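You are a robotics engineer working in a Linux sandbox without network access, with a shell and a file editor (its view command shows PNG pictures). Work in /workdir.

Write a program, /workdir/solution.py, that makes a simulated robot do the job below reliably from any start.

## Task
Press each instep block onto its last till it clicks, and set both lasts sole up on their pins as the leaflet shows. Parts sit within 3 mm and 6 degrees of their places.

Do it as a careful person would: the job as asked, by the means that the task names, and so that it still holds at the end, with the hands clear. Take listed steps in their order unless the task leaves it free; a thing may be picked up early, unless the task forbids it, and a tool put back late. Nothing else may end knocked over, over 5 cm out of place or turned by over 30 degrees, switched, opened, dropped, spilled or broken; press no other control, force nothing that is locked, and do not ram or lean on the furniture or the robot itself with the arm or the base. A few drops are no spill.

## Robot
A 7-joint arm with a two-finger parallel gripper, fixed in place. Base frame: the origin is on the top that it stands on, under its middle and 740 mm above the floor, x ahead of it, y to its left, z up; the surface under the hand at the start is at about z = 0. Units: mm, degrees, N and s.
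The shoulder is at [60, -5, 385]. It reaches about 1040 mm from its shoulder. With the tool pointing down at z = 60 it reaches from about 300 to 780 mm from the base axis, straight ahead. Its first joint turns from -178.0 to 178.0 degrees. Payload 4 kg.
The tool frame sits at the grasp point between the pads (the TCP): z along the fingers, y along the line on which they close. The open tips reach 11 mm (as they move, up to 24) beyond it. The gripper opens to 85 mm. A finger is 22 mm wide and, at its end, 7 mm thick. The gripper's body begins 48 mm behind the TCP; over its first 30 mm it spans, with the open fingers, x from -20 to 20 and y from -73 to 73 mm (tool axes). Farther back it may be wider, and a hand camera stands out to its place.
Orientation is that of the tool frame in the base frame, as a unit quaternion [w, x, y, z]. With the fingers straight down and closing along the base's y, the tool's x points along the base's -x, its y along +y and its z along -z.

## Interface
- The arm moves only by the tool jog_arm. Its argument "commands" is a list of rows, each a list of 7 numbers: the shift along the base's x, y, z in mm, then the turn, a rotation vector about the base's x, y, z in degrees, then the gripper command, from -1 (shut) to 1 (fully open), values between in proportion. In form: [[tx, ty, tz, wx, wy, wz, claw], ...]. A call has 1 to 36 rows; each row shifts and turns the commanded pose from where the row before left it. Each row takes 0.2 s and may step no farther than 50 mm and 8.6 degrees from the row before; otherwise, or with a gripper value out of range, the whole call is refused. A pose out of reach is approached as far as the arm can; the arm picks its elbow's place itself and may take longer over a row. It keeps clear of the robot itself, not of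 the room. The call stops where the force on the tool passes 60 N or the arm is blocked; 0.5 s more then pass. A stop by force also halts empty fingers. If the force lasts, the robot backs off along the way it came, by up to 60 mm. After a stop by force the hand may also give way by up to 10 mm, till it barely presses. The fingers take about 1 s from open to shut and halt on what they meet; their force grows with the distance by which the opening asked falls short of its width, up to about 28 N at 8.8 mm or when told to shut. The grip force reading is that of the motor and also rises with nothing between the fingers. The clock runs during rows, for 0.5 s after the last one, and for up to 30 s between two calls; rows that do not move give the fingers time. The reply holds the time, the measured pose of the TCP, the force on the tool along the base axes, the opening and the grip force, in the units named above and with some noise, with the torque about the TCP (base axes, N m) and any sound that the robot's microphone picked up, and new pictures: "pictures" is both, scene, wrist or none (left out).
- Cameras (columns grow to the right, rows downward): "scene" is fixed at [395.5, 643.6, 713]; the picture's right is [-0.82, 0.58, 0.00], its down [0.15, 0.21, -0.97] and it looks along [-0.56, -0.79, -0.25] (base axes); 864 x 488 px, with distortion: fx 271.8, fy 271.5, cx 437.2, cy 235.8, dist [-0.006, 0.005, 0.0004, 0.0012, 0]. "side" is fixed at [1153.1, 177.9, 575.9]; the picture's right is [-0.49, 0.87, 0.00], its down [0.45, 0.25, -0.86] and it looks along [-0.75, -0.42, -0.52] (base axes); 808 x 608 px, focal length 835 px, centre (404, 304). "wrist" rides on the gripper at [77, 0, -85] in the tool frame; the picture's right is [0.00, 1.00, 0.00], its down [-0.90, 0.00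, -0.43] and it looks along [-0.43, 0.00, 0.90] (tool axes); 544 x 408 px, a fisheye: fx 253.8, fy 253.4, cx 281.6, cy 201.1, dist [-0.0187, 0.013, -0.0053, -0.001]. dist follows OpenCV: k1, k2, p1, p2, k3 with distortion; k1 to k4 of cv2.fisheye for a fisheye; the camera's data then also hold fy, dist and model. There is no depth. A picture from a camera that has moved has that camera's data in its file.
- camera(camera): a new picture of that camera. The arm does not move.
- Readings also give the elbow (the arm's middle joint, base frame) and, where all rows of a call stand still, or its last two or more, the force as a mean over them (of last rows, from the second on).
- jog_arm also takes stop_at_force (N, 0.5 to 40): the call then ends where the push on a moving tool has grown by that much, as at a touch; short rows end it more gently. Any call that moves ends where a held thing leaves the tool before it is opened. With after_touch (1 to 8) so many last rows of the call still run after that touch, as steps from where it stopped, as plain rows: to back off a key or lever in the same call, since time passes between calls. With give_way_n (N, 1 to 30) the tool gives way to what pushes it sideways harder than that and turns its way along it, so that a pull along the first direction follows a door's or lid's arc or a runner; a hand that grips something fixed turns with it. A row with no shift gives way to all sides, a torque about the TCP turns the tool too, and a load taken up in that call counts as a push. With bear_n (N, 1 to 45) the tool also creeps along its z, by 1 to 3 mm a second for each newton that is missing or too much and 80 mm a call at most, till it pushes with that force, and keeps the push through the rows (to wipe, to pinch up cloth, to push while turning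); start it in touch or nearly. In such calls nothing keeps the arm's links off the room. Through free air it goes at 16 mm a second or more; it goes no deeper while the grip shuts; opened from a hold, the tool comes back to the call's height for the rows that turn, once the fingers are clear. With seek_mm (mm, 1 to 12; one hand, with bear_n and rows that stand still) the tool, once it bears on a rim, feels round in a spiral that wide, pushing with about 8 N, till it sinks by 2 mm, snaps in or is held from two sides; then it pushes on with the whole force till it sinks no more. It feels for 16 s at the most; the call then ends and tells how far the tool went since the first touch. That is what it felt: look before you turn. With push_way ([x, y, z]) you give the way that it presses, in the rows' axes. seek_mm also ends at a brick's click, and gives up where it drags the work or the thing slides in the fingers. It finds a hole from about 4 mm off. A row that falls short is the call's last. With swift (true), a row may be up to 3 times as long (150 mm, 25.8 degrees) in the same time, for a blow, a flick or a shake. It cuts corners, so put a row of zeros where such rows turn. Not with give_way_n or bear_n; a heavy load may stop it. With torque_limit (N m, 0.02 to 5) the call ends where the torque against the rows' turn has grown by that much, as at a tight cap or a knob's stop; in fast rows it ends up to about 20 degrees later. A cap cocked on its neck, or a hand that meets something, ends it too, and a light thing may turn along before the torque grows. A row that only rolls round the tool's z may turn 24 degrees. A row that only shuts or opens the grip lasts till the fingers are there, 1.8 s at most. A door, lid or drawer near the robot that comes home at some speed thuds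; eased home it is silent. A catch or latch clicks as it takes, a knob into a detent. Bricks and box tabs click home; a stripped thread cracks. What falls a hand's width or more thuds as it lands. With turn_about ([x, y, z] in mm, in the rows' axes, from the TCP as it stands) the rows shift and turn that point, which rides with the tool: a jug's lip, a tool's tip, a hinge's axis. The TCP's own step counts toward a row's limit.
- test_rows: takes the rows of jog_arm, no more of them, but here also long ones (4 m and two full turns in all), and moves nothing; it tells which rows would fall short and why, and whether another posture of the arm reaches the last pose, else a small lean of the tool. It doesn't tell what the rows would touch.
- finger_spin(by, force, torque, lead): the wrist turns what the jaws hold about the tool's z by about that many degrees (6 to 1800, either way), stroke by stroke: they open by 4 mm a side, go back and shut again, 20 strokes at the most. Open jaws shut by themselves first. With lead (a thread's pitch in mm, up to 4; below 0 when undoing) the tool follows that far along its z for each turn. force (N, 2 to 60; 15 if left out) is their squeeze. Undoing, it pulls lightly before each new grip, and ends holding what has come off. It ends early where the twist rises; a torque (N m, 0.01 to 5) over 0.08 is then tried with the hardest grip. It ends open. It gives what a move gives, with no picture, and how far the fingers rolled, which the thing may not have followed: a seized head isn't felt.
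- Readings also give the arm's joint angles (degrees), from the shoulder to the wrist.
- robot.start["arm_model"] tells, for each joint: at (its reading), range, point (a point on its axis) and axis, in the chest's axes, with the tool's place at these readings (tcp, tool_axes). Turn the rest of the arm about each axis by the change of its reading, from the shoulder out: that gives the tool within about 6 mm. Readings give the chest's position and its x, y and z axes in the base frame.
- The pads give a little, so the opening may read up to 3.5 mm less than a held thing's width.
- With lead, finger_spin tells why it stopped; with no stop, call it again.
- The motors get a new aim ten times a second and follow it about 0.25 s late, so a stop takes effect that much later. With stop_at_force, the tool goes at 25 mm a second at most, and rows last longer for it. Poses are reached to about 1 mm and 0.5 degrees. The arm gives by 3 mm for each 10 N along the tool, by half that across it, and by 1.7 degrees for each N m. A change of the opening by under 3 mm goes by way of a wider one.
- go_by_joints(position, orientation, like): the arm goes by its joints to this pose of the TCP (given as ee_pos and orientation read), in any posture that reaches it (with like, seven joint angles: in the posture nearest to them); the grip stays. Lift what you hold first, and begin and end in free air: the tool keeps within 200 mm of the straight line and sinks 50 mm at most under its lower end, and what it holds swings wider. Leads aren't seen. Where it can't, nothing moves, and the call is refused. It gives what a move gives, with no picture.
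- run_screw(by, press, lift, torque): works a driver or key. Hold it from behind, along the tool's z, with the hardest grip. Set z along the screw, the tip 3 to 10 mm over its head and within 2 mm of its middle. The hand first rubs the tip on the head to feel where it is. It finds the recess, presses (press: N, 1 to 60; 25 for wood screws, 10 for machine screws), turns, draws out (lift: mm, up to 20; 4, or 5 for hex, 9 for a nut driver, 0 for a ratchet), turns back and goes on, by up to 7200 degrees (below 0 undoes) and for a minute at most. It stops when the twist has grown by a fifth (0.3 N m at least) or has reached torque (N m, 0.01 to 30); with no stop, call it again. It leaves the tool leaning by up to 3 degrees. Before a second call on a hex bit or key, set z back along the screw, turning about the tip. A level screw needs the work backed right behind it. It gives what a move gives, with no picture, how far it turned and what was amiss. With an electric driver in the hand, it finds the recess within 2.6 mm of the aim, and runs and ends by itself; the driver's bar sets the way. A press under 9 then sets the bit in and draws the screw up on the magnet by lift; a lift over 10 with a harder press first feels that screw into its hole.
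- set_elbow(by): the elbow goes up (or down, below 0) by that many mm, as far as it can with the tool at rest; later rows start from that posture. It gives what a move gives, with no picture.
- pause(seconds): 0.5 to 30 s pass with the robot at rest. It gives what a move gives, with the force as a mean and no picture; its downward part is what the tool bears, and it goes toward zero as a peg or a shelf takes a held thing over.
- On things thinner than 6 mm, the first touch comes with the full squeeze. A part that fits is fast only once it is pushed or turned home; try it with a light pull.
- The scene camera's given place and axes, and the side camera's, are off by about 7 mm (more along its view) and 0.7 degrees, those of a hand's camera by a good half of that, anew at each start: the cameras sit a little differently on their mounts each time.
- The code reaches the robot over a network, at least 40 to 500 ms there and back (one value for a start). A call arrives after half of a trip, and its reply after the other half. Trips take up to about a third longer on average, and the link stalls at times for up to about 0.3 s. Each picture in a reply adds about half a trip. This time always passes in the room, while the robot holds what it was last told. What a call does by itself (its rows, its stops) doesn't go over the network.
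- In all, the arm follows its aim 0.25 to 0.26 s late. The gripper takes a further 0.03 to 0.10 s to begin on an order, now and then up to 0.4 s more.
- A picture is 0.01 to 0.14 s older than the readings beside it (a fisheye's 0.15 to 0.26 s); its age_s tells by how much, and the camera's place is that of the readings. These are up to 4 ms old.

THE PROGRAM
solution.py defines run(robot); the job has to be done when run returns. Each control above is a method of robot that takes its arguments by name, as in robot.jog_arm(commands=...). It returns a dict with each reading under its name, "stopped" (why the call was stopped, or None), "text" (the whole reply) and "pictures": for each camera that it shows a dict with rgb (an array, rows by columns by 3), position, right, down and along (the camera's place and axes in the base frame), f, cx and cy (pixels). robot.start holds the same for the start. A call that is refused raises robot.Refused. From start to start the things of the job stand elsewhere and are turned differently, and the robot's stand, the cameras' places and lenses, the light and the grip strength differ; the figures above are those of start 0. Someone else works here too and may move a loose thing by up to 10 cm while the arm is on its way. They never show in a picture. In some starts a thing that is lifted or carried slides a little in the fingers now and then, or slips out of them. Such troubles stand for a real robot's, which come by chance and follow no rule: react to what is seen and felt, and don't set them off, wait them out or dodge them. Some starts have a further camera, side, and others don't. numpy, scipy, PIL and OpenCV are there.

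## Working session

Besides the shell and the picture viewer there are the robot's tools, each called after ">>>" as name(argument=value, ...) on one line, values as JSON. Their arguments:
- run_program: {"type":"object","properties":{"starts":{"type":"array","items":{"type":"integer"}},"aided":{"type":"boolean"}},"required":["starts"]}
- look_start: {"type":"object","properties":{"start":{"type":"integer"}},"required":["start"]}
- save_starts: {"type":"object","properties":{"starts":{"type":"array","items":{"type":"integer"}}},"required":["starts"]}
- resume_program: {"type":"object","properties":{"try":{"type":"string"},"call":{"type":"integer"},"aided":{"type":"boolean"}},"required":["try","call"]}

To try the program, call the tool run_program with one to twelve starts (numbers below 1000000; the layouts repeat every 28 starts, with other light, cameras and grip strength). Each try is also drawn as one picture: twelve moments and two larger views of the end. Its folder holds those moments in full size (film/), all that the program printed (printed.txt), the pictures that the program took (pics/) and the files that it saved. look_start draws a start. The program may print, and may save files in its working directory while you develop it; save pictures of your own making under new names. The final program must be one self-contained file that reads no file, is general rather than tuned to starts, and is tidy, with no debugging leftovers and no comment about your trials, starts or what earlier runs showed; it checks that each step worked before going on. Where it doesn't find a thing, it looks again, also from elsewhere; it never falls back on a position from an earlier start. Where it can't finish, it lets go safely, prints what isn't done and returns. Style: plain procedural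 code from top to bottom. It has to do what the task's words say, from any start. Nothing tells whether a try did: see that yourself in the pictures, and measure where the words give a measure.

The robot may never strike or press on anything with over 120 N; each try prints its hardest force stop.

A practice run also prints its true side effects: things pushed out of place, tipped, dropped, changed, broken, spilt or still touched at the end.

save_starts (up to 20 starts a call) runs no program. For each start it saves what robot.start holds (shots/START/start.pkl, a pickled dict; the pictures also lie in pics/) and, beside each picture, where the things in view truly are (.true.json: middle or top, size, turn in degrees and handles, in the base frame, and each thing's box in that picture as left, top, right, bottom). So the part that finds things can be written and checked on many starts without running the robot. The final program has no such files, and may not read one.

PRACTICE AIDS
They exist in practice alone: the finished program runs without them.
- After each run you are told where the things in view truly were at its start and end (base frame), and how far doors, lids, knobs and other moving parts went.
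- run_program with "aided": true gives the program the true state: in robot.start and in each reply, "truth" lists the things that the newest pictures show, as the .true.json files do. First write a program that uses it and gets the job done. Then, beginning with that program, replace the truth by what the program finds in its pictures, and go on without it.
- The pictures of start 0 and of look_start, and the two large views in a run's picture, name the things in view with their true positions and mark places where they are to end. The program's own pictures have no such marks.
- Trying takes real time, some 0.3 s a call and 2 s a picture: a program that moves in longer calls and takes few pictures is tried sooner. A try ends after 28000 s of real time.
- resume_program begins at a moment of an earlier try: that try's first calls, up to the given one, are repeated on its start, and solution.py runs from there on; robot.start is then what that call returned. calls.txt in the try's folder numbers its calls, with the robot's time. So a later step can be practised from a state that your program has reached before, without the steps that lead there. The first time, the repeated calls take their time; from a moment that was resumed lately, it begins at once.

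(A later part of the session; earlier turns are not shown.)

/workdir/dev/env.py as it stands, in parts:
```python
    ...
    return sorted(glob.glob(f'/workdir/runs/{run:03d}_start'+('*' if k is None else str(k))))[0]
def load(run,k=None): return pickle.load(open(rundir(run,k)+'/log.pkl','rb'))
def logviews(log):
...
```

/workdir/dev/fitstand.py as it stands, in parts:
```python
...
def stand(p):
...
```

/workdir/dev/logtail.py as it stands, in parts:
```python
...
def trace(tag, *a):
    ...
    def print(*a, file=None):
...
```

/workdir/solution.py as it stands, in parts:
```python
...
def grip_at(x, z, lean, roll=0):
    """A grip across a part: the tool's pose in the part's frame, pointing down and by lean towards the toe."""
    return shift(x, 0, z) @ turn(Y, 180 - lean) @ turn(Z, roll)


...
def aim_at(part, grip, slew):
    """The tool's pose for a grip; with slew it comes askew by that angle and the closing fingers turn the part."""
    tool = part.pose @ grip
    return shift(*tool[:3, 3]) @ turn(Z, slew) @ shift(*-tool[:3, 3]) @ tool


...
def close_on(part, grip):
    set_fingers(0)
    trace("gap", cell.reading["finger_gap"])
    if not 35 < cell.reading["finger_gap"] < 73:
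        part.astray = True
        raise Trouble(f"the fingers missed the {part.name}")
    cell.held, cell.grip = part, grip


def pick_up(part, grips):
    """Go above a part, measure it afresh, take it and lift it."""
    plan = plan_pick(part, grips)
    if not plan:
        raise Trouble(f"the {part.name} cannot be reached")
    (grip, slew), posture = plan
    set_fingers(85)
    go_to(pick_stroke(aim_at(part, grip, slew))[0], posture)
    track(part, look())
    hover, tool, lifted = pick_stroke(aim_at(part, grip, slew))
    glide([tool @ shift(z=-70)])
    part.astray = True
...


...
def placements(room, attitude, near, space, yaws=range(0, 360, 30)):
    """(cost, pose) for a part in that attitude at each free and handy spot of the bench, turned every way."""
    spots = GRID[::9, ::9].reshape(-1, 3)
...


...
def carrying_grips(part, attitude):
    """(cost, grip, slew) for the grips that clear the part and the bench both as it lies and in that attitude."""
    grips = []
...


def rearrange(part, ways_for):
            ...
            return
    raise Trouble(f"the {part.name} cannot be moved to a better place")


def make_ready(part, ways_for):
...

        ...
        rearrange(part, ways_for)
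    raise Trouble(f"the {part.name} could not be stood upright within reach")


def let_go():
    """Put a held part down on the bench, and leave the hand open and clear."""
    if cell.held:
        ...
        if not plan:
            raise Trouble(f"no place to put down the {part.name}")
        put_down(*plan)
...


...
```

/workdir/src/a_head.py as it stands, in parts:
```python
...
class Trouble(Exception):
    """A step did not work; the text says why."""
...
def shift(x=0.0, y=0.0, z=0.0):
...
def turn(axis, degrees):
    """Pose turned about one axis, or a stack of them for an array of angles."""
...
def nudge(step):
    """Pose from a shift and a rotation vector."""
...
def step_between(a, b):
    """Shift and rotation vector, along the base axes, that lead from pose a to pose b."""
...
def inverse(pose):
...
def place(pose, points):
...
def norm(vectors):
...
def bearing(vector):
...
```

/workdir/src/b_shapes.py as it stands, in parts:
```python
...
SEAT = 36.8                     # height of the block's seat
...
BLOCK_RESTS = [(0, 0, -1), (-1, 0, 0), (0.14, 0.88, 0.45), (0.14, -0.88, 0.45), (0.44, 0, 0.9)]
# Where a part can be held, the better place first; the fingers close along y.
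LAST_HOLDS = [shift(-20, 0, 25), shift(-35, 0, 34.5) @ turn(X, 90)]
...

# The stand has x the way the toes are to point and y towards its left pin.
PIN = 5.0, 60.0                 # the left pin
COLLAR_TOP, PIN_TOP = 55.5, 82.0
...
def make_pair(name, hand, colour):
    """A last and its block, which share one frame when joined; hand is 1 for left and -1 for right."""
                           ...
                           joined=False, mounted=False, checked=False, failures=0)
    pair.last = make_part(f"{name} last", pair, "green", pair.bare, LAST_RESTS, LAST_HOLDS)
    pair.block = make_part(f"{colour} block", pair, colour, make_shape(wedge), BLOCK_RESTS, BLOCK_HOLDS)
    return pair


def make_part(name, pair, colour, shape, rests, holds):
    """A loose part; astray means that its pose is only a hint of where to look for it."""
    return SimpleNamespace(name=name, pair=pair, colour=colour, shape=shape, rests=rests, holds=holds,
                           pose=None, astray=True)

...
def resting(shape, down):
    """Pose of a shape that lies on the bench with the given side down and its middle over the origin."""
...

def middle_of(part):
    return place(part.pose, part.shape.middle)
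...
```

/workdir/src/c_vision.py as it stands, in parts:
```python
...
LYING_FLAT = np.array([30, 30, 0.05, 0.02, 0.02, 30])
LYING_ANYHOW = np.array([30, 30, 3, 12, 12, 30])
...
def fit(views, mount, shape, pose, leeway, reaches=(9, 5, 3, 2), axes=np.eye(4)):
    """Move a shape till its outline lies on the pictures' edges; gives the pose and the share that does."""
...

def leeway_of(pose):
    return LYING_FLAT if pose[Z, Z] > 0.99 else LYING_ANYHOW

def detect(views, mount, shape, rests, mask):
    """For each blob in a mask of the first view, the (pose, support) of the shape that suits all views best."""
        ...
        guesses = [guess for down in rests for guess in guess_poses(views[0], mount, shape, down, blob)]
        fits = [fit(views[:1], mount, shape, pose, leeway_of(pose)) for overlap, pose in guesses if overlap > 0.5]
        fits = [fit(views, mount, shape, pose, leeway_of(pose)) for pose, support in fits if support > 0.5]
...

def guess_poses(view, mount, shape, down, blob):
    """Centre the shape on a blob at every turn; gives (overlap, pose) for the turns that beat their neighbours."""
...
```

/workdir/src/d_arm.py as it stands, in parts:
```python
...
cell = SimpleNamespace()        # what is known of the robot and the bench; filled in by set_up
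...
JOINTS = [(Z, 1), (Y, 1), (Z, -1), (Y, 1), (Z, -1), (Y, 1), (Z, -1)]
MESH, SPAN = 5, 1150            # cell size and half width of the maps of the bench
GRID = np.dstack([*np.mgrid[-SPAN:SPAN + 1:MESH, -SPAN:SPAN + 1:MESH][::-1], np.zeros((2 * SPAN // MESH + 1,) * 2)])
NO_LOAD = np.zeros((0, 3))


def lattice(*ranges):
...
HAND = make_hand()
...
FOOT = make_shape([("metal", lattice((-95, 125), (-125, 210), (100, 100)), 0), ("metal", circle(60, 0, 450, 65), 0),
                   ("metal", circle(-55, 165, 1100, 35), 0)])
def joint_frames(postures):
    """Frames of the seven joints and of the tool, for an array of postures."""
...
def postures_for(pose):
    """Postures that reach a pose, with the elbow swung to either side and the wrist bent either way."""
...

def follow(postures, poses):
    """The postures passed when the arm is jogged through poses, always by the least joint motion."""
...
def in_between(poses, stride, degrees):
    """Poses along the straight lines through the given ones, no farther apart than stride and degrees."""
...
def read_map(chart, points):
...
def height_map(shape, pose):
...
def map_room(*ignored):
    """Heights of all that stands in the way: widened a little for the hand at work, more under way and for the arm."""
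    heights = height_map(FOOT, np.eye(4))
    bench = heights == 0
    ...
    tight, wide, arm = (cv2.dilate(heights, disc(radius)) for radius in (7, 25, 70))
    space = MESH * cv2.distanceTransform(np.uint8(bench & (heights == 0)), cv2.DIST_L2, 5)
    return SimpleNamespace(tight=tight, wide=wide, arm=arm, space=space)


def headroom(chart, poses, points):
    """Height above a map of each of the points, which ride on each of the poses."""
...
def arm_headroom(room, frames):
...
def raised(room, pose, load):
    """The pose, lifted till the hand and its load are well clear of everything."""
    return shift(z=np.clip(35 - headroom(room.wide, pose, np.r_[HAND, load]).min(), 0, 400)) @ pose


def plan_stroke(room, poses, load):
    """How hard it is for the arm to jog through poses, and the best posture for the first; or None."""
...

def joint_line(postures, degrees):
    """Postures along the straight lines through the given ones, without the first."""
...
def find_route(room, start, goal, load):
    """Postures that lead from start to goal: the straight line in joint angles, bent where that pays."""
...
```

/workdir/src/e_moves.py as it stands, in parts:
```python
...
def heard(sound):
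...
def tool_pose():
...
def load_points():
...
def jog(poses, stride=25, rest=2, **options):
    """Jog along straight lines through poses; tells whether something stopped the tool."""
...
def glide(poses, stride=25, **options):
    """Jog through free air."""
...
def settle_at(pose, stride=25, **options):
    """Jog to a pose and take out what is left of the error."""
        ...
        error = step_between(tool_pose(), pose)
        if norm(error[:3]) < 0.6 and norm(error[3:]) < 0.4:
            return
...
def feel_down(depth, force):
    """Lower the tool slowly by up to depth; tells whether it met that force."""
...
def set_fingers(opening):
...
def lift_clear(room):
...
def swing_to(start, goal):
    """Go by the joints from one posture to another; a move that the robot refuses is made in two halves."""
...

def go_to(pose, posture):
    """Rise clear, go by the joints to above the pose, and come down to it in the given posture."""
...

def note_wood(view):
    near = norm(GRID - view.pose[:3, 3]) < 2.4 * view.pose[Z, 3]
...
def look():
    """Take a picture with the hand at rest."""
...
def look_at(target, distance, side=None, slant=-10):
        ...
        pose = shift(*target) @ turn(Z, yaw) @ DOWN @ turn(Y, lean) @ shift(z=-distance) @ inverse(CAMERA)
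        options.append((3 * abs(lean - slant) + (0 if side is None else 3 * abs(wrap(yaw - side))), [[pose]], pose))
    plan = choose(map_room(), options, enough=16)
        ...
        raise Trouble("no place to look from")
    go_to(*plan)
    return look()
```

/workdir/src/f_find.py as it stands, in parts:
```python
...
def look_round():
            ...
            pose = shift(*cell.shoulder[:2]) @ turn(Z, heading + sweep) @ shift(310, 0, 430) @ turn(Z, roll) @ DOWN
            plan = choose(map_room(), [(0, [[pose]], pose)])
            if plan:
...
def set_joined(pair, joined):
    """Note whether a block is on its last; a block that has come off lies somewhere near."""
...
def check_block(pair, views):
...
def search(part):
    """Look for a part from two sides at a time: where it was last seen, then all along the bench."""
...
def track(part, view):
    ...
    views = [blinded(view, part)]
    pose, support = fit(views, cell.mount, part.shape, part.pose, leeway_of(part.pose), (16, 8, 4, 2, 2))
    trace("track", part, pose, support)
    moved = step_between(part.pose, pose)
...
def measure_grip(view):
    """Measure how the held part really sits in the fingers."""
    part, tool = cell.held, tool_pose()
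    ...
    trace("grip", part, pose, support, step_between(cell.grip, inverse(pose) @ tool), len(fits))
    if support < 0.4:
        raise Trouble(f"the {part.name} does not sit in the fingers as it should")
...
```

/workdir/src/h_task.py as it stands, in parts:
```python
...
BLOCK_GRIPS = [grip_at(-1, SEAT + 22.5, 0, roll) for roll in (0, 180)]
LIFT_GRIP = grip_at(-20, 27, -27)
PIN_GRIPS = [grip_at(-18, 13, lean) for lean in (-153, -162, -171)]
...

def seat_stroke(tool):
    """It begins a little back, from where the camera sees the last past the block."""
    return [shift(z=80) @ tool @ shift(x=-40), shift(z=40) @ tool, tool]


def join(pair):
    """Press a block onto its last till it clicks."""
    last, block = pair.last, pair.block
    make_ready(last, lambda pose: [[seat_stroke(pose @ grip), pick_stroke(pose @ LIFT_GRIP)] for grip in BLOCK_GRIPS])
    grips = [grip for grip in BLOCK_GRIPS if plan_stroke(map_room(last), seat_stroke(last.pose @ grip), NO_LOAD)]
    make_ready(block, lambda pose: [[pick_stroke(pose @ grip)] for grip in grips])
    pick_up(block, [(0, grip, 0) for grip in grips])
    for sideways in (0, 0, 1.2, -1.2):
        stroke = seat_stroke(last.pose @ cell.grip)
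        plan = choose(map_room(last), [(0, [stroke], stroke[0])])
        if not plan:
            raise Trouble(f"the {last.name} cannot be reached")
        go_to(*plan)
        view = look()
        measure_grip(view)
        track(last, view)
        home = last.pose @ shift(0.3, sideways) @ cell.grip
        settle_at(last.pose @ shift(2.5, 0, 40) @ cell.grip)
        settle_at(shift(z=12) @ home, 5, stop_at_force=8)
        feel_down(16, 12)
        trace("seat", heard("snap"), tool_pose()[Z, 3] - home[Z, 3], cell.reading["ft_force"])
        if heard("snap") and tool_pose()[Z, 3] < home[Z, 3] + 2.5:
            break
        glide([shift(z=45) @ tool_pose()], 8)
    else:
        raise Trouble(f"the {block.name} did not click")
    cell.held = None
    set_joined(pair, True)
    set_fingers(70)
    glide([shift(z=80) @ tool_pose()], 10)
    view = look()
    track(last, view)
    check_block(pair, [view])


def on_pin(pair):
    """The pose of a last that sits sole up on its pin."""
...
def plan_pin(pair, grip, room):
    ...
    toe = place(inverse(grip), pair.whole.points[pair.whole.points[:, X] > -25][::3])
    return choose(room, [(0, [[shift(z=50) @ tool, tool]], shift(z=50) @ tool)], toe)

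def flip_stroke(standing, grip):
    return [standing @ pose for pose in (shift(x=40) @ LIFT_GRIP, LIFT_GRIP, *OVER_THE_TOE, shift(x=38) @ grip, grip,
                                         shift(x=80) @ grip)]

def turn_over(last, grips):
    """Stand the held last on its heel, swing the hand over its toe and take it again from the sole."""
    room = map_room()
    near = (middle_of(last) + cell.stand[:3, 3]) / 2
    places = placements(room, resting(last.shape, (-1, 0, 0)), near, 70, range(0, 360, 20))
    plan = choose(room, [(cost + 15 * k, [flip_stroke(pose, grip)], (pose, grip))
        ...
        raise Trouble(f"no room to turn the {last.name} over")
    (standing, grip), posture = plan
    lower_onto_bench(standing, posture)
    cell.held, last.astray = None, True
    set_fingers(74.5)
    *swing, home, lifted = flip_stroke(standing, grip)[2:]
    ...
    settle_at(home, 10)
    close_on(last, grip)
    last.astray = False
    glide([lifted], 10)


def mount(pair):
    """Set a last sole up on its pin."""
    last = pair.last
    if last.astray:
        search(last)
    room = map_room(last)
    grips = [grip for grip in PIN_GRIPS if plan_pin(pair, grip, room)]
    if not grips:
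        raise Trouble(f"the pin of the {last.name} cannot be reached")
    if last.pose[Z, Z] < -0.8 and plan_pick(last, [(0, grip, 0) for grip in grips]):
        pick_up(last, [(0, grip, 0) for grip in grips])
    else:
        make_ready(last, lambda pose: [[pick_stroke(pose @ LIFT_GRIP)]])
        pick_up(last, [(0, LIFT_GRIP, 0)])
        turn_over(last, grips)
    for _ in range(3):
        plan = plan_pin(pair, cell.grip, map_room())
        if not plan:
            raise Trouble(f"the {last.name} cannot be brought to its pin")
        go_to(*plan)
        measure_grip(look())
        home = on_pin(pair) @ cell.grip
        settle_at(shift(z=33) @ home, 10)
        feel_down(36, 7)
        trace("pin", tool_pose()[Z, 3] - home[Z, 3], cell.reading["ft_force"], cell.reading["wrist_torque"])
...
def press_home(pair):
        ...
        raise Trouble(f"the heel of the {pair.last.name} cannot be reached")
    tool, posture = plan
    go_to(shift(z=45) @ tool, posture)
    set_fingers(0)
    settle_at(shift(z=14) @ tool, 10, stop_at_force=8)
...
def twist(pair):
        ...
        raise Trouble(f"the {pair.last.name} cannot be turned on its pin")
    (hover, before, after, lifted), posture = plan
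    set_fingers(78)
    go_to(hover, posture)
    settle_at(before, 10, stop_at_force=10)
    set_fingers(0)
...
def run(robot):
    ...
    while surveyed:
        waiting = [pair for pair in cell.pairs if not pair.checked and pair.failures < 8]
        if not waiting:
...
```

```bash
cd /workdir && cat > dev/calls.py <<'E'
exec(open('/workdir/dev/env.py').read())
run_,k,a,b=map(int,sys.argv[1:5]); log=load(run_,k)
for i in range(a,min(b+1,len(log))):
    n,kk,r=log[i]
    if isinstance(r,str): print(i,n,r); continue
    rows=np.array(kk.get('commands',[[0]*7]))
    print(i,n[:3],len(rows),rows[:,:3].sum(0).round(1),kk.get('stop_at_force',''),'pos',r['ee_pos'],'F',r['ft_force'],'T',r['wrist_torque'],'gap',r['finger_gap'],(r['stopped'] or '')[:25],'t',r['time_s'])
    if len(sys.argv)>5 and kk.get('pictures'): print('    ',[(t['name'],t['centre'],t['yaw'],t['tilt']) for t in r.get('truth',[]) if sys.argv[5] in t['name']])
E
python dev/calls.py 25 2 79 87 ''; python dev/calls.py 25 2 138 149 ''
```

```text
79 jog 2 [0. 0. 0.]  pos [232.9, -311.8, 139.1] F [-0.3, 0.6, -0.5] T [0.0, -0.02, 0.0] gap 47.8  t 193.2
     [('left last', [520.0, 57.0, 34.0], -130.0, 0), ('right last', [264.0, -285.0, 34.0], -50.0, 0), ('yellow instep block', [185.0, -214.0, 4.0], -5.0, 153), ('blue instep block', [239.0, -307.0, 132.0], -50.0, 0), ('last leaflet', [562.0, -251.0, 133.0], -134.0, 0)]
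80 jog 5 [ 31.9  25.5 -39.3]  pos [265.2, -286.3, 99.0] F [-0.7, -0.3, -1.0] T [0.02, 0.06, 0.0] gap 47.8  t 194.9
81 jog 3 [-0.4 -0.   0.8]  pos [264.1, -286.2, 100.0] F [0.2, 0.0, -0.8] T [0.04, 0.02, 0.0] gap 47.8  t 196.1
82 jog 3 [ 0.7 -0.1 -0.2]  pos [265.0, -286.4, 101.0] F [-0.6, -0.6, -1.1] T [0.0, -0.01, 0.01] gap 47.8  t 197.3
83 jog 3 [-0.2  0.1 -1.2]  pos [265.2, -286.2, 99.9] F [-0.1, 0.9, 0.2] T [-0.01, 0.01, 0.01] gap 47.8  t 198.5
84 jog 8 [ -2.1  -1.6 -28.1] 8 pos [263.9, -287.7, 91.2] F [0.2, 0.2, 0.8] T [-0.03, -0.01, 0.01] gap 47.8 stopped in row 4: the for t 199.7
85 jog 5 [ 0.  0. 36.]  pos [264.0, -286.9, 126.9] F [0.7, -0.4, -0.9] T [0.01, 0.03, 0.0] gap 47.8  t 201.6
86 go_ 1 [0 0 0]  pos [281.0, -181.9, 168.2] F [-0.6, 0.7, 0.1] T [0.0, -0.04, 0.02] gap 47.8  t 204.4
87 go_ 1 [0 0 0]  pos [441.0, -63.1, 141.4] F [-0.1, 0.6, 0.0] T [0.0, 0.02, 0.0] gap 0.0 the held thing left the t t 207.6
138 jog 2 [0. 0. 0.]  pos [293.7, -260.5, 139.0] F [0.0, 0.0, -0.3] T [-0.04, 0.0, 0.0] gap 47.7  t 315.6
     [('left last', [520.0, 57.0, 34.0], -130.0, 0), ('right last', [264.0, -285.0, 34.0], -50.0, 0), ('yellow instep block', [185.0, -214.0, 4.0], -5.0, 153), ('blue instep block', [300.0, -256.0, 131.0], -50.0, 1), ('last leaflet', [562.0, -251.0, 133.0], -134.0, 0)]
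139 jog 5 [-28.5 -24.8 -37.7]  pos [264.4, -285.7, 101.5] F [0.1, 0.1, -0.3] T [0.02, 0.02, 0.0] gap 47.7  t 317.6
140 jog 3 [ 0.8  0.4 -0.2]  pos [265.7, -284.8, 101.5] F [-0.3, 0.0, 0.0] T [0.01, 0.0, 0.0] gap 47.7  t 318.8
141 jog 3 [-0.5 -0.5 -0.2]  pos [265.5, -285.5, 101.5] F [0.1, -0.4, -0.5] T [0.0, 0.0, -0.01] gap 47.7  t 319.9
142 jog 3 [-0.3  0.2 -0.2]  pos [265.5, -285.5, 101.4] F [0.3, 0.0, -0.7] T [0.02, 0.03, 0.01] gap 47.7  t 321.1
143 jog 8 [ -1.9  -1.2 -28.1] 8 pos [262.7, -286.1, 72.6] F [1.2, 0.2, 0.1] T [0.0, 0.02, 0.0] gap 47.7  t 323.3
144 jog 3 [ 0.9 -0.6  0.7]  pos [263.7, -287.5, 73.7] F [-0.2, 0.5, -0.1] T [-0.01, 0.04, -0.01] gap 47.7  t 324.5
145 jog 3 [-0.1  0.8 -0.4]  pos [263.7, -287.5, 73.7] F [-0.4, 0.1, -0.7] T [-0.02, -0.02, -0.01] gap 47.7  t 325.6
146 jog 3 [-0.1  0.8 -0.4]  pos [263.6, -285.6, 73.3] F [-0.4, -0.7, 0.1] T [-0.04, -0.01, -0.01] gap 47.7  t 326.8
147 jog 9 [  0.   0. -16.] 12 pos [263.7, -286.2, 60.3] F [0.2, 0.8, 1.2] T [0.04, 0.11, 0.02] gap 47.7 stopped in row 9: the for t 329.7
148 jog 7 [0. 0. 0.]  pos [263.7, -286.4, 60.2] F [0.0, 1.4, -0.5] T [0.01, -0.01, 0.01] gap 70.3  t 332.1
149 jog 10 [ 0.  0. 80.]  pos [263.5, -286.3, 139.7] F [0.5, 0.3, 0.1] T [0.01, 0.0, -0.02] gap 70.3  t 334.7
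```

```bash
cd /workdir && cat > dev/t.py <<'E'
exec(open('/workdir/dev/env.py').read())
out=[];tc=[]
for d in sorted(glob.glob('/workdir/runs/02[15]_start*')):
    log=pickle.load(open(d+'/log.pkl','rb')); snap=None
    for i,(n,k,r) in enumerate(log):
        if isinstance(r,str): continue
        if 'snap' in r['text']: snap=r
        if k.get('pictures') and snap:
            t={t['name']:t for t in r['truth']}
            for a,b,h in (('left last','yellow instep block',1),('right last','blue instep block',-1)):
                if a in t and b in t and norm(np.subtract(t[a]['centre'][:2],snap['ee_pos'][:2]))<10:
                    P=shift(*t[a]['centre'][:2])@turn(Z,t[a]['yaw']+90)
                    print(d[-8:],a,place(inverse(P),t[b]['centre'])*[1,h,1],'tcp',place(inverse(P),snap['ee_pos'])*[1,h,1])
            snap=None
p=make_pair('l',1,'yellow'); print(p.block.shape.middle,p.bare.middle,p.block.shape.points.min(0),p.block.shape.points.max(0))
E
python dev/t.py; cat dev/stable.py | head -40
```

```text
1_start0 left last [ 6.34  0.93 53.  ] tcp [-0.09  0.63 59.7 ]
1_start0 right last [ 7.07  1.41 53.  ] tcp [-0.07  1.48 59.4 ]
5_start1 left last [ 6.89  1.57 53.  ] tcp [ 0.22  0.83 60.3 ]
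5_start2 right last [ 7.17  0.79 53.  ] tcp [-0.36 -0.04 60.3 ]
5_start3 left last [ 6.7  0.4 53. ] tcp [-0.21  0.57 58.8 ]
5_start4 left last [ 7.  1. 53.] tcp [ 0.8  0.1 59.8]
5_start4 right last [ 6.6   1.21 53.  ] tcp [ 0.78  0.46 59.9 ]
5_start5 left last [ 7.13  1.09 53.  ] tcp [ 0.49  1.53 59.3 ]
5_start5 right last [ 7.06  1.77 53.  ] tcp [-0.16  1.87 59.5 ]
5_start6 left last [ 7.  1. 53.] tcp [-0.3  0.9 59.7]
5_start6 right last [ 6.68  0.64 53.  ] tcp [-0.69  1.1  58.4 ]
[ 5.75  1.02 52.75] [ 0.25  0.   34.6 ] [-23.   -24.18  36.8 ] [34.5  26.21 68.7 ]
exec(open('/workdir/dev/shp.py').read()); exec(open('/workdir/dev/shapefn.py').read())
from scipy.spatial import ConvexHull, Delaunay, cKDTree
LAST,PROFILE,SEAT,LAST_LABELS,_,_=pickle.load(open('lastfit.pkl','rb')); NOTCH=(6,11)
rng=np.random.default_rng(0)
N=rng.normal(size=(40000,3)); N/=norm(N)[:,None]; nb=cKDTree(N).query(N,14)[1]
for name,S in zip(('bare','block','joined'),make_shapes(1,'yellow')):
    lo,hi=S.points.min(0),S.points.max(0); P=rng.uniform(lo,hi,(60000,3)); ins=np.zeros(len(P),bool)
    for (c,i),f in zip(S.pieces,S.facing):
        if not f: ins|=Delaunay(S.points[i],qhull_options='QJ').find_simplex(P)>=0
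    com=P[ins].mean(0); print(name,'com',com,'vol',ins.mean()*np.prod(hi-lo)/1e3,lo,hi)
    H=S.points[ConvexHull(S.points).vertices]-com; h=(N@H.T).max(1)
    nx=nb[np.arange(len(N)),h[nb].argmin(1)]
    for _ in range(12): nx=nx[nx]
    u,c=np.unique(nx,return_counts=True)
    for k in np.argsort(-c)[:11]:
        if c[k]>250: print('   down',N[u[k]],'h %.1f share %.3f'%(h[u[k]],c[k]/len(N)))
```

```bash
cd /workdir && cp -r src /tmp/src_v1 && python - <<'E'
def sub(path,old,new):
    s=open(path).read(); assert s.count(old)==1,(path,old,s.count(old)); open(path,'w').write(s.replace(old,new))
def cut(path,a,b,new):
    s=open(path).read(); i=s.index(a); j=s.index(b,i) if b else len(s); open(path,'w').write(s[:i]+new+s[j:])
# shapes
cut('src/b_shapes.py','# Where a part can be held','\n# The stand has x','''# Directions that may point down as a part is let go, so that it settles upright or at least nearer to it.
LAST_RELEASES = [(0, 0, -1), (0, 0.52, -0.85), (0, -0.52, -0.85), (0.25, 0.7, 0.67), (0.25, -0.7, 0.67)]
BLOCK_RELEASES = [(0, 0, -1), (-0.6, 0, -0.8), (0.7, 0, -0.7), (0.82, 0, -0.57), (0, 0.7, -0.7), (0, -0.7, -0.7)]
# Where a part can be held, the better place first; the fingers close along y.
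LAST_HOLDS = [shift(-20, 0, 25), shift(-35, 0, 34.5) @ turn(X, 90)]
BLOCK_HOLDS = [shift(-3, 0, SEAT + 7), shift(5.7, 0, SEAT + 5) @ turn(Z, 90)]
''')
sub('src/b_shapes.py','LAST_RESTS, LAST_HOLDS)','LAST_RESTS, LAST_RELEASES, LAST_HOLDS)')
sub('src/b_shapes.py','BLOCK_RESTS, BLOCK_HOLDS)','BLOCK_RESTS, BLOCK_RELEASES, BLOCK_HOLDS)')
sub('src/b_shapes.py','shape, rests, holds):','shape, rests, releases, holds):')
sub('src/b_shapes.py','''rests=rests, holds=holds,
                           pose=None''','''rests=rests, releases=releases,
                           holds=holds, pose=None''')
sub('src/b_shapes.py','''def middle_of(part):''','''def nearest_rest(part, pose):
    return max(part.rests, key=lambda down: -pose[Z, :3] @ down)


def is_flat(shape, pose, degrees=1.0, height=1.0):
    """Whether a shape in that pose stands upright on the bench."""
    return pose[Z, Z] > np.cos(np.radians(degrees)) and abs(pose[Z, 3] + shape.points[:, Z].min()) < height


def middle_of(part):''')
# vision
cut('src/c_vision.py','def leeway_of','def detect','')
cut('src/c_vision.py','        fits = [fit(views[:1]','def guess_poses','''        fits = [fit(views[:1], mount, shape, pose, LYING_ANYHOW) for overlap, pose in guesses if overlap > 0.5]
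        fits = [fit(views, mount, shape, pose, LYING_ANYHOW) for pose, support in fits if support > 0.5]
        if fits:
            pose, support = max(fits, key=lambda item: item[1])
            flat = shift(*place(pose, shape.middle)[:2]) @ turn(Z, bearing(pose[:, X])) @ resting(shape, (0, 0, -1))
            upright = fit(views, mount, shape, flat, LYING_FLAT) if pose[Z, Z] > 0.98 else (None, 0)
            yield upright if upright[1] > max(support - 0.1, 0.5) else (pose, support)


''')
sub('src/b_shapes.py','''def is_flat(shape, pose, degrees=1.0, height=1.0):
    """Whether a shape in that pose stands upright on the bench."""
    return pose[Z, Z] > np.cos(np.radians(degrees)) and abs(pose[Z, 3] + shape.points[:, Z].min()) < height
''','''def is_upright(part, pose):
    """Whether a part in that pose stands flat on the bench."""
    return pose[Z, Z] > 0.9995 and abs(place(pose, part.shape.points)[:, Z].min()) < 1
''')
sub('src/f_find.py','''    pose, support = fit(views, cell.mount, part.shape, part.pose, leeway_of(part.pose), (16, 8, 4, 2, 2))
''','''    leeway = LYING_FLAT if is_upright(part, part.pose) else LYING_ANYHOW
    pose, support = fit(views, cell.mount, part.shape, part.pose, leeway, (16, 8, 4, 2, 2))
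''')
# arm
sub('src/d_arm.py','''    return SimpleNamespace(tight=tight, wide=wide, arm=arm, space=space)
''','''    return SimpleNamespace(tight=tight, wide=wide, arm=arm, space=space, toll=toll)
''')
sub('src/d_arm.py','''    space = MESH * cv2.distanceTransform(np.uint8(bench & (heights == 0)), cv2.DIST_L2, 5)
''','''    inland, space = (MESH * cv2.distanceTransform(np.uint8(area), cv2.DIST_L2, 5)
                     for area in (bench, bench & (heights == 0)))
    toll = (1 + 6 * np.maximum(1 - space / 100, 0) + 12 * np.maximum(1 - inland / 80, 0)
            + np.maximum(abs(norm(GRID[..., :2] - cell.shoulder[:2]) - 500) - 170, 0) / 6)
''')
cut('src/d_arm.py','    """Heights of all that stands in the way','    heights = height_map(FOOT','''    """Maps of the bench.

    tight, wide and arm: heights of what is in the way, widened for the hand at work, under way and for the arm.
    space: distance to the nearest thing or edge. toll: how bad a place it is to carry a part over.
    """
''')
sub('src/d_arm.py',"np.clip(35 - headroom","np.clip(CLEARANCE - headroom")
sub('src/d_arm.py',"NO_LOAD = np.zeros((0, 3))\n","NO_LOAD = np.zeros((0, 3))\nCLEARANCE = 30                  # kept under the hand and its load on the way\n")
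cut('src/d_arm.py','def plan_stroke','def joint_line','''def strains(room, postures, path):
    """How hard it is to jog along a path from each of the postures; infinite where the arm cannot."""
    track = follow(postures, path)
    frames, moves = joint_frames(track), abs(np.diff(track, axis=0))
    margins = (cell.swing - abs(track - cell.middle)).min(axis=0)
    usable = (margins.min(axis=1) > 6) & (arm_headroom(room, frames).min(axis=(0, 2)) > 0)
    usable &= (norm(frames[:, :, 7, :3, 3] - path[:, None, :3, 3]).max(axis=0) < 3) & (moves.max(axis=(0, 2)) < 35)
    return np.where(usable, (np.maximum(30 - margins, 0) ** 2).sum(axis=1) / 10 + moves.sum(axis=(0, 2)) / 20, np.inf)


def plan_stroke(room, poses, load):
    """How hard it is for the arm to jog through poses, and the best posture for the first; or None."""
    points = np.r_[HAND, load]
    if headroom(room.tight, np.array(poses), points).min() < -1 or not len(postures_for(poses[-1])):
        return None
    entry, leave = raised(room, poses[0], load), raised(room, poses[-1], load)
    path, postures = in_between([entry, *poses, leave], 50, 12), postures_for(entry)
    postures = postures[(abs(postures - cell.middle) < cell.swing - 6).all(axis=1)]
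    if not len(postures) or headroom(room.tight, path, points).min() < -1:
        return None
    strain = (strains(room, postures, path) + abs(postures[:, 2]) / 8
              + abs(postures - present_posture()).sum(axis=1) / 15)
    if strain.min() == np.inf:
        return None
    return strain.min(), follow(postures[[strain.argmin()]], in_between([entry, poses[0]], 50, 12))[-1, 0]


def way_across(room, start, goal, shares):
    """Points at shares of a way that keeps, as far as it can, over bare wood and within easy reach."""
    bends = np.array(list(product(np.linspace(-0.6, 0.6, 25), np.linspace(-0.3, 0.3, 13))))
    aside = bends @ np.sin(np.outer([np.pi, 2 * np.pi], shares))
    ways = start + np.outer(shares, goal - start) + aside[..., None] * np.cross([0, 0, 1], goal - start)
    return ways[(norm(np.diff(ways, axis=1)) * read_map(room.toll, ways[:, 1:])).sum(axis=1).argmin()]


def level_way(room, goal, long_way):
    """Poses that take the held part to a goal, low and level; what tilting it needs is done at one end."""
    start = tool_pose()
    spin = goal @ inverse(start)
    yaw = bearing([spin[X, X] + spin[Y, Y], spin[Y, X] - spin[X, Y]])
    tilt = step_between(start, turn(Z, -yaw) @ goal) * [0, 0, 0, 1, 1, 1]
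    yaw -= long_way * np.copysign(360, yaw)
    moving, tilting = int(max(norm(goal[:3, 3] - start[:3, 3]) / 20, abs(yaw) / 6.5)) + 2, int(norm(tilt) / 6.5) + 1
    steps = np.arange(moving + tilting + 1)
    tilt_first = abs((start @ inverse(cell.grip))[Z, X]) > 0.7      # the part is on end
    along = np.clip((steps - tilting * tilt_first) / moving, 0, 1)
    tilted = np.clip((steps - moving * (not tilt_first)) / tilting, 0, 1)
    poses = turn(Z, yaw * along) @ np.array([nudge(tilt * share) for share in tilted]) @ start
    poses[:, :3, 3] = way_across(room, start[:3, 3], goal[:3, 3], along)
    heights = poses[:, Z, 3] + CLEARANCE - headroom(room.wide, poses, np.r_[HAND, load_points()]).min(axis=1)
    heights[[0, -1]] = np.maximum(heights[[0, -1]], poses[[0, -1], Z, 3])
    poses[:, Z, 3] = np.minimum((heights - 12 * abs(steps - steps[:, None])).max(axis=1), 900)
    return poses


def plan_carry(room, poses):
    """A level way to the first of the poses, after which the arm can jog on through the others; or None."""
    for long_way in (False, True):
        way = level_way(room, poses[0], long_way)
        path = in_between([tool_pose(), *way[::2], *poses, shift(z=30) @ poses[-1]], 60, 15)
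        strain = strains(room, present_posture()[None], path)[0]
        if strain < np.inf:
            return strain, way
    return None


def choose(room, options, load=NO_LOAD, enough=8):
    """A plan for the best of the options (cost, strokes, tag), a stroke being poses to jog through; or None.

    The plan holds the tag, the first pose, the posture for it and, if a part is held, a level way there if any.
    """
    found, whole_room = [], cell.held and map_room()
    for cost, strokes, tag in sorted(options, key=lambda option: option[0]):
        plans = list(takewhile(bool, (plan_stroke(room, poses, load) for poses in strokes)))
        if len(plans) < len(strokes):
            continue
        carry = cell.held and plan_carry(whole_room, strokes[0])
        strain, way = carry or (plans[0][0] + 500 * bool(cell.held), None)
        found.append(SimpleNamespace(cost=cost + strain + sum(plan[0] for plan in plans[1:]), tag=tag,
                                     pose=strokes[0][0], posture=plans[0][1], way=way))
        if len(found) >= enough * (4 if cell.held and all(plan.way is None for plan in found) else 1):
            break
    return min(found, key=lambda plan: plan.cost, default=None)


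''')
sub('src/d_arm.py','''def follow(postures''','''def present_posture():
    return np.array(cell.reading["joint angles"], float)


def follow(postures''')
cut('src/e_moves.py','def go_to(pose, posture)','def note_wood','''def go_to(plan):
    """Go to a plan's first pose: by its level way, or else up, over by the joints and down."""
    if plan.way is not None:
        trace("level", len(plan.way), plan.way[:, Z, 3].max())
        glide([*plan.way, plan.pose])
        return
    trace("joints", cell.held is not None)
    room, load = map_room(), load_points()
    lift_clear(room)
    entry = raised(room, plan.pose, load)
    start = follow(present_posture()[None], [tool_pose()])[-1, 0]
    goal = follow(plan.posture[None], in_between([plan.pose, entry], 50, 12))[-1, 0]
    stages = [start, *joint_line(find_route(room, start, goal, load), 50)]
    for first, second in zip(stages, stages[1:]):
        swing_to(first, second)
    if entry[Z, 3] > plan.pose[Z, 3] + 3:
        glide([plan.pose], 15)


''')
sub('src/e_moves.py','    trace("joints", cell.held is not None)\n','    cell.held and trace("BY JOINTS")\n')
sub('src/e_moves.py','[[pose]], pose))','[[pose]], None))')
sub('src/e_moves.py','go_to(*plan)','go_to(plan)')
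sub('src/e_moves.py','norm(error[:3]) < 0.6 and norm(error[3:]) < 0.4','norm(error[:3]) < 0.8 and norm(error[3:]) < 0.5')
sub('src/f_find.py','[(0, [[pose]], pose)]','[(0, [[pose]], None)]')
sub('src/f_find.py','go_to(*plan)','go_to(plan)')
cut('src/f_find.py','    if support < 0.4:',None,'''    if support > 0.4:
        cell.grip = inverse(pose) @ tool
    return support > 0.4


''')
sub('src/f_find.py','"""Measure how the held part really sits in the fingers."""','"""Measure how the held part really sits in the fingers; tells whether that could be seen."""')
E
cat > src/g_handle.py <<'E'
# ---------------------------------------------------------------- picking up and putting down

def grip_at(x, z, lean, roll=0):
    """A grip across a part: the tool's pose in the part's frame, pointing down and by lean towards the toe."""
    return shift(x, 0, z) @ turn(Y, 180 - lean) @ turn(Z, roll)


def pick_stroke(tool):
    return [tool @ shift(z=-95), tool, shift(z=35) @ tool]


def put_stroke(tool):
    return [shift(z=35) @ tool, tool, tool @ shift(z=-80)]


def picks(pose, grips):
    return [[pick_stroke(pose @ grip)] for grip in grips]


def aim_at(part, grip, slew):
    """The tool's pose for a grip; with slew it comes askew by that angle and the closing fingers turn the part."""
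    tool = part.pose @ grip
    return shift(*tool[:3, 3]) @ turn(Z, slew) @ shift(*-tool[:3, 3]) @ tool


def plan_pick(part, grips):
    """A plan for the best of the grips, each (cost, grip, slew); or None."""
    return choose(map_room(part), [(cost, [pick_stroke(aim_at(part, grip, slew))], (grip, slew))
                                   for cost, grip, slew in grips], enough=4)


def close_on(part, grip):
    set_fingers(0)
    trace("gap", cell.reading["finger_gap"])
    if not 35 < cell.reading["finger_gap"] < 73:
        raise Trouble(f"the fingers missed the {part.name}")
    cell.held, cell.grip, part.astray = part, grip, False


def pick_up(part, plan):
    """Go above a part, measure it afresh, take it and lift it."""
    if not plan:
        raise Trouble(f"the {part.name} cannot be reached")
    grip, slew = plan.tag
    set_fingers(85)
    go_to(plan)
    track(part, look())
    _, tool, lifted = pick_stroke(aim_at(part, grip, slew))
    part.astray = True
    glide([tool @ shift(z=-60)], stop_at_force=10)
    settle_at(tool, 10, stop_at_force=10)
    close_on(part, grip)
    glide([lifted], 10)


def lower_onto_bench(pose, gap):
    """Lower the held part to a pose on the bench, feeling its way for the last gap."""
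    tool = pose @ cell.grip
    settle_at(shift(z=gap - min(place(tool, HAND)[:, Z].min(), 0)) @ tool, 10, stop_at_force=10)
    if not feel_down(2 * gap + 6, 4):
        raise Trouble(f"the {cell.held.name} did not touch the bench")
    trace("touch", tool_pose()[Z, 3] - tool[Z, 3])
    cell.held.pose, cell.held.astray, cell.held = pose, True, None


def put_down(plan):
    part, pose = cell.held, plan.tag
    go_to(plan)
    seen = measure_grip(look())
    lower_onto_bench(pose, 6 if seen else 35)
    set_fingers(85)
    glide([tool_pose() @ shift(z=-80)], 8)
    part.astray = not (seen and is_upright(part, pose))


def placements(room, attitude, near, space, yaws=range(0, 360, 30)):
    """(cost, pose) for a part in that attitude at each free and handy spot of the bench, turned every way."""
    spots = GRID[::9, ::9].reshape(-1, 3)
    free, reach = read_map(room.space, spots), norm(spots[:, :2] - cell.shoulder[:2])
    costs = abs(reach - 480) / 12 + np.maximum(180 - free, 0) / 3 + norm(spots - near) / 25
    keep = (free >= space) & (reach > 280) & (reach < 700)
    return [(cost, shift(*spot) @ turn(Z, yaw) @ attitude) for cost, spot in zip(costs[keep], spots[keep]) for yaw in yaws]


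def plan_put(part, grip, attitude, ways_for=lambda pose: []):
    """A plan to put down a part held in that grip where the work on it can go on; or None."""
    room = map_room(part)
    space = norm(part.shape.points - part.shape.middle).max() + 10
    near = tool_pose()[:3, 3] if cell.held else middle_of(part)
    places = sorted(placements(room, attitude, near, space), key=lambda item: item[0])[:600]
    return choose(room, [(cost, [put_stroke(pose @ grip), *strokes], pose)
                         for cost, pose in places for strokes in ways_for(pose) or [[]]])


def carrying_grips(part, attitude):
    """(cost, grip, slew) for the grips that clear the part and the bench both as it lies and in that attitude."""
    grips = []
    for (k, hold), lean, roll, offset in product(enumerate(part.holds), range(0, 360, 5), (0, 180), (0, -6, 6)):
        grip = hold @ grip_at(0, 0, lean, roll) @ shift(x=offset)
        tools = [part.pose @ grip, attitude @ grip]
        upright = min(-tool[Z, Z] for tool in tools)
        if upright < 0.45 or abs(tools[0][Z, Y]) > 0.35:
            continue
        local = place(inverse(grip), part.shape.points)
        back = max(0, (np.where(abs(local[:, X]) < 30, -43, -68) - local[:, Z]).max(),
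                   *((place(tool, HAND)[:, Z].min() - 2.5) / tool[Z, Z] for tool in tools))
        if back < 17:
            grips += [(100 * (1 - upright) + 60 * k + 2 * abs(slew) + 2 * abs(offset) + back, grip @ shift(z=-back), slew)
                      for slew in (0, -22, 22)]
    return sorted(grips, key=lambda item: item[0])


def move_part(part, grips, attitude, ways_for):
    """Take a part by one of the grips and put it down in that attitude; tells whether a way was found."""
    pick = plan_pick(part, grips)
    put = pick and plan_put(part, pick.tag[0], attitude, ways_for)
    if put:
        pick_up(part, pick)
        put_down(plan_put(part, cell.grip, attitude, ways_for) or put)
    return bool(put)


def rearrange(part, ways_for):
    """Turn a part nearer to upright if it has to be, or else move it as it lies to a handier place."""
    down = nearest_rest(part, part.pose)
    lying, turning_grips = resting(part.shape, down), []
    for release in [] if ways_for(lying) else part.releases:
        attitude = resting(part.shape, release)
        grips = carrying_grips(part, attitude) if release[Z] < down[Z] - 0.15 else []
        trace("turn", part.name, down, release, len(grips))
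        if move_part(part, grips, attitude, ways_for):
            return
        turning_grips += [grip for _, grip, _ in grips[:2]]
    if not move_part(part, carrying_grips(part, lying), lying, lambda pose: ways_for(pose) or picks(pose, turning_grips)):
        part.astray = True
        raise Trouble(f"the {part.name} cannot be moved to a better place")


def make_ready(part, ways_for):
    """See that a part is found and lies so that the arm can work on it.

    ways_for gives, for a pose of the part, lists of strokes of which the arm must manage one; none if it lies wrong.
    """
    for _ in range(6):
        if part.astray:
            search(part)
        if choose(map_room(part), [(0, strokes, None) for strokes in ways_for(part.pose)]):
            return
        rearrange(part, ways_for)
    raise Trouble(f"the {part.name} could not be stood upright within reach")


def let_go():
    """Put a held part down on the bench, and leave the hand open and clear."""
    if cell.held:
        part = cell.held
        attitude = min((resting(part.shape, down) for down in part.rests), key=lambda rest: (rest @ cell.grip)[Z, Z])
        plan = plan_put(part, cell.grip, attitude)
        if not plan:
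            raise Trouble(f"no place to put down the {part.name}")
        put_down(plan)
    set_fingers(85)
    lift_clear(map_room())


E
python - <<'E'
def sub(path,old,new):
    s=open(path).read(); assert s.count(old)==1,(path,old,s.count(old)); open(path,'w').write(s.replace(old,new))
def cut(path,a,b,new):
    s=open(path).read(); i=s.index(a); j=s.index(b,i) if b else len(s); open(path,'w').write(s[:i]+new+s[j:])
p='/workdir/src/h_task.py'
cut(p,'def seat_stroke','def on_pin','''def seat_stroke(tool):
    """It begins a little back, from where the camera sees the last past the block."""
    return [shift(z=70) @ tool @ shift(x=-40), shift(z=40) @ tool, tool]


def require_grip(view):
    if not measure_grip(view):
        raise Trouble(f"the {cell.held.name} does not sit in the fingers as it should")


def seat(last, sideways):
    """Lower the held block into its notch, clear of the heel, and press; tells whether it clicked home."""
    over = last.pose @ shift(5, sideways) @ cell.grip
    home = last.pose @ shift(1.1, sideways) @ cell.grip
    glide([shift(z=40) @ over])
    if not jog([shift(z=15) @ over, shift(z=12) @ home], 5, stop_at_force=8):
        settle_at(shift(z=12) @ home, 5, stop_at_force=8)
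        feel_down(16, 12)
    trace("seat", heard("snap"), tool_pose()[Z, 3] - home[Z, 3], cell.reading["ft_force"])
    return heard("snap") and tool_pose()[Z, 3] < home[Z, 3] + 2.5


def join(pair):
    """Press a block onto its last till it clicks."""
    last, block = pair.last, pair.block
    make_ready(last, lambda pose: [[seat_stroke(pose @ grip), pick_stroke(pose @ LIFT_GRIP)]
                                   for grip in BLOCK_GRIPS if is_upright(last, pose)])
    grips = [grip for grip in BLOCK_GRIPS if plan_stroke(map_room(last), seat_stroke(last.pose @ grip), NO_LOAD)]
    make_ready(block, lambda pose: picks(pose, grips) if is_upright(block, pose) else [])
    pick_up(block, plan_pick(block, [(0, grip, 0) for grip in grips]))
    for sideways in (0, 0, 1.2, -1.2):
        plan = choose(map_room(last), [(0, [seat_stroke(last.pose @ cell.grip)], None)])
        if not plan:
            raise Trouble(f"the {last.name} cannot be reached")
        go_to(plan)
        view = look()
        require_grip(view)
        track(last, view)
        if seat(last, sideways):
            break
        glide([shift(z=45) @ tool_pose()], 8)
    else:
        raise Trouble(f"the {block.name} did not click")
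    cell.held = None
    set_joined(pair, True)
    set_fingers(70)
    glide([shift(z=80) @ tool_pose()], 10)
    view = look()
    track(last, view)
    check_block(pair, [view])


''')
sub(p,"[[shift(z=50) @ tool, tool]], shift(z=50) @ tool)], toe)","[[shift(z=50) @ tool, tool]], None)], toe)")
sub(p,"shift(x=80) @ grip)]","shift(x=35) @ grip)]")
sub(p,"    near = (middle_of(last) + cell.stand[:3, 3]) / 2\n","    near = (tool_pose()[:3, 3] + cell.stand[:3, 3]) / 2\n")
cut(p,"    (standing, grip), posture = plan","    set_fingers(74.5)",'''    standing, grip = plan.tag
    go_to(plan)
    require_grip(look())
    lower_onto_bench(standing, 6)
''')
sub(p,"    close_on(last, grip)\n    last.astray = False\n","    close_on(last, grip)\n")
cut(p,'def mount(pair)','        home = on_pin(pair) @ cell.grip','''def mount(pair):
    """Set a last sole up on its pin."""
    last = pair.last
    if last.astray:
        search(last)
    room = map_room(last)
    grips = [grip for grip in PIN_GRIPS if plan_pin(pair, grip, room)]
    if not grips:
        raise Trouble(f"the pin of the {last.name} cannot be reached")

    def grips_for(pose):
        return [LIFT_GRIP] if is_upright(last, pose) else grips if pose[Z, Z] < -0.8 else []

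    make_ready(last, lambda pose: picks(pose, grips_for(pose)))
    pick_up(last, plan_pick(last, [(0, grip, 0) for grip in grips_for(last.pose)]))
    if last.pose[Z, Z] > 0:
        turn_over(last, grips)
    for ahead, aside in ((0, 0), (0, 0), (2, 0), (-2, 0), (0, 2), (0, -2)):
        plan = plan_pin(pair, cell.grip, map_room())
        if not plan:
            raise Trouble(f"the {last.name} cannot be brought to its pin")
        go_to(plan)
        require_grip(look())
''')
sub(p,"home = on_pin(pair) @ cell.grip","home = on_pin(pair) @ shift(ahead, aside) @ cell.grip")
sub(p,'''    tool, posture = plan
    go_to(shift(z=45) @ tool, posture)
''','''    tool = plan.tag
    go_to(plan)
''')
sub(p,'''    (hover, before, after, lifted), posture = plan
    set_fingers(78)
    go_to(hover, posture)
''','''    _, before, after, lifted = plan.tag
    set_fingers(78)
    go_to(plan)
''')
sub(p,"pair.failures < 8","pair.failures < 20")
E
cat > dev/t.py <<'E'
exec(open('/workdir/dev/env.py').read())
p=make_pair('l',1,'yellow'); 
for part in (p.block,p.last):
  for down in part.rests:
    part.pose=resting(part.shape,down)
    for rel in [r for r in part.releases if r[2]<down[2]-.15]+[down]:
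        t=time.time(); g=carrying_grips(part,resting(part.shape,rel))
        if g: print(part.name,down,rel,len(g)//3,'cost %.0f'%g[0][0],'tcp',g[0][1][:3,3],'tilts',[int(np.degrees(np.arccos(-(P@g[0][1])[2,2]))) for P in (part.pose,resting(part.shape,rel))],'%.2fs'%(time.time()-t))
E
python dev/t.py
```

```text
yellow block (0, 0, -1) (0, 0, -1) 52 cost 14 tcp [-3.   0.  58.3] tilts [0, 0] 0.08s
yellow block (-1, 0, 0) (0, 0, -1) 1 cost 79 tcp [ 0.15 -0.   61.25] tilts [59, 29] 0.05s
yellow block (-1, 0, 0) (-0.6, 0, -0.8) 71 cost 20 tcp [ 4.03  0.   47.08] tilts [24, 28] 0.06s
yellow block (-1, 0, 0) (-1, 0, 0) 136 cost 2 tcp [-1.5  0.  43.8] tilts [0, 0] 0.10s
yellow block (0.14, 0.88, 0.45) (0, 0.7, -0.7) 41 cost 94 tcp [  5.7  -12.76  44.05] tilts [37, 35] 0.06s
yellow block (0.14, 0.88, 0.45) (0.14, 0.88, 0.45) 120 cost 69 tcp [ 5.7  -7.19 38.45] tilts [8, 8] 0.08s
yellow block (0.14, -0.88, 0.45) (0, -0.7, -0.7) 36 cost 96 tcp [ 5.7  14.75 44.4 ] tilts [37, 35] 0.07s
yellow block (0.14, -0.88, 0.45) (0.14, -0.88, 0.45) 110 cost 71 tcp [ 5.7   8.65 37.76] tilts [8, 8] 0.08s
yellow block (0.44, 0, 0.9) (0.7, 0, -0.7) 3 cost 61 tcp [-15.4    0.    42.71] tilts [58, 50] 0.05s
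yellow block (0.44, 0, 0.9) (0.82, 0, -0.57) 13 cost 48 tcp [-14.72   0.    40.66] tilts [48, 49] 0.06s
yellow block (0.44, 0, 0.9) (0.44, 0, 0.9) 123 cost 6 tcp [-5.7  0.  38. ] tilts [1, 1] 0.07s
l last (0, 0, -1) (0, 0, -1) 92 cost 1 tcp [-19.95   0.    25.56] tilts [4, 4] 0.07s
l last (0, 0.97, 0.23) (0, 0.52, -0.85) 30 cost 123 tcp [-35.   -15.19  34.5 ] tilts [13, 58] 0.06s
l last (0, 0.97, 0.23) (0, 0.97, 0.23) 111 cost 67 tcp [-35.    -4.11  34.5 ] tilts [13, 13] 0.07s
l last (0, -0.97, 0.23) (0, -0.52, -0.85) 30 cost 123 tcp [-35.   15.2  34.5] tilts [13, 58] 0.06s
l last (0, -0.97, 0.23) (0, -0.97, 0.23) 107 cost 67 tcp [-35.     4.67  34.5 ] tilts [13, 13] 0.08s
l last (0.39, 0, 0.92) (0.39, 0, 0.92) 100 cost 0 tcp [-20.   0.  25.] tilts [2, 2] 0.07s
```

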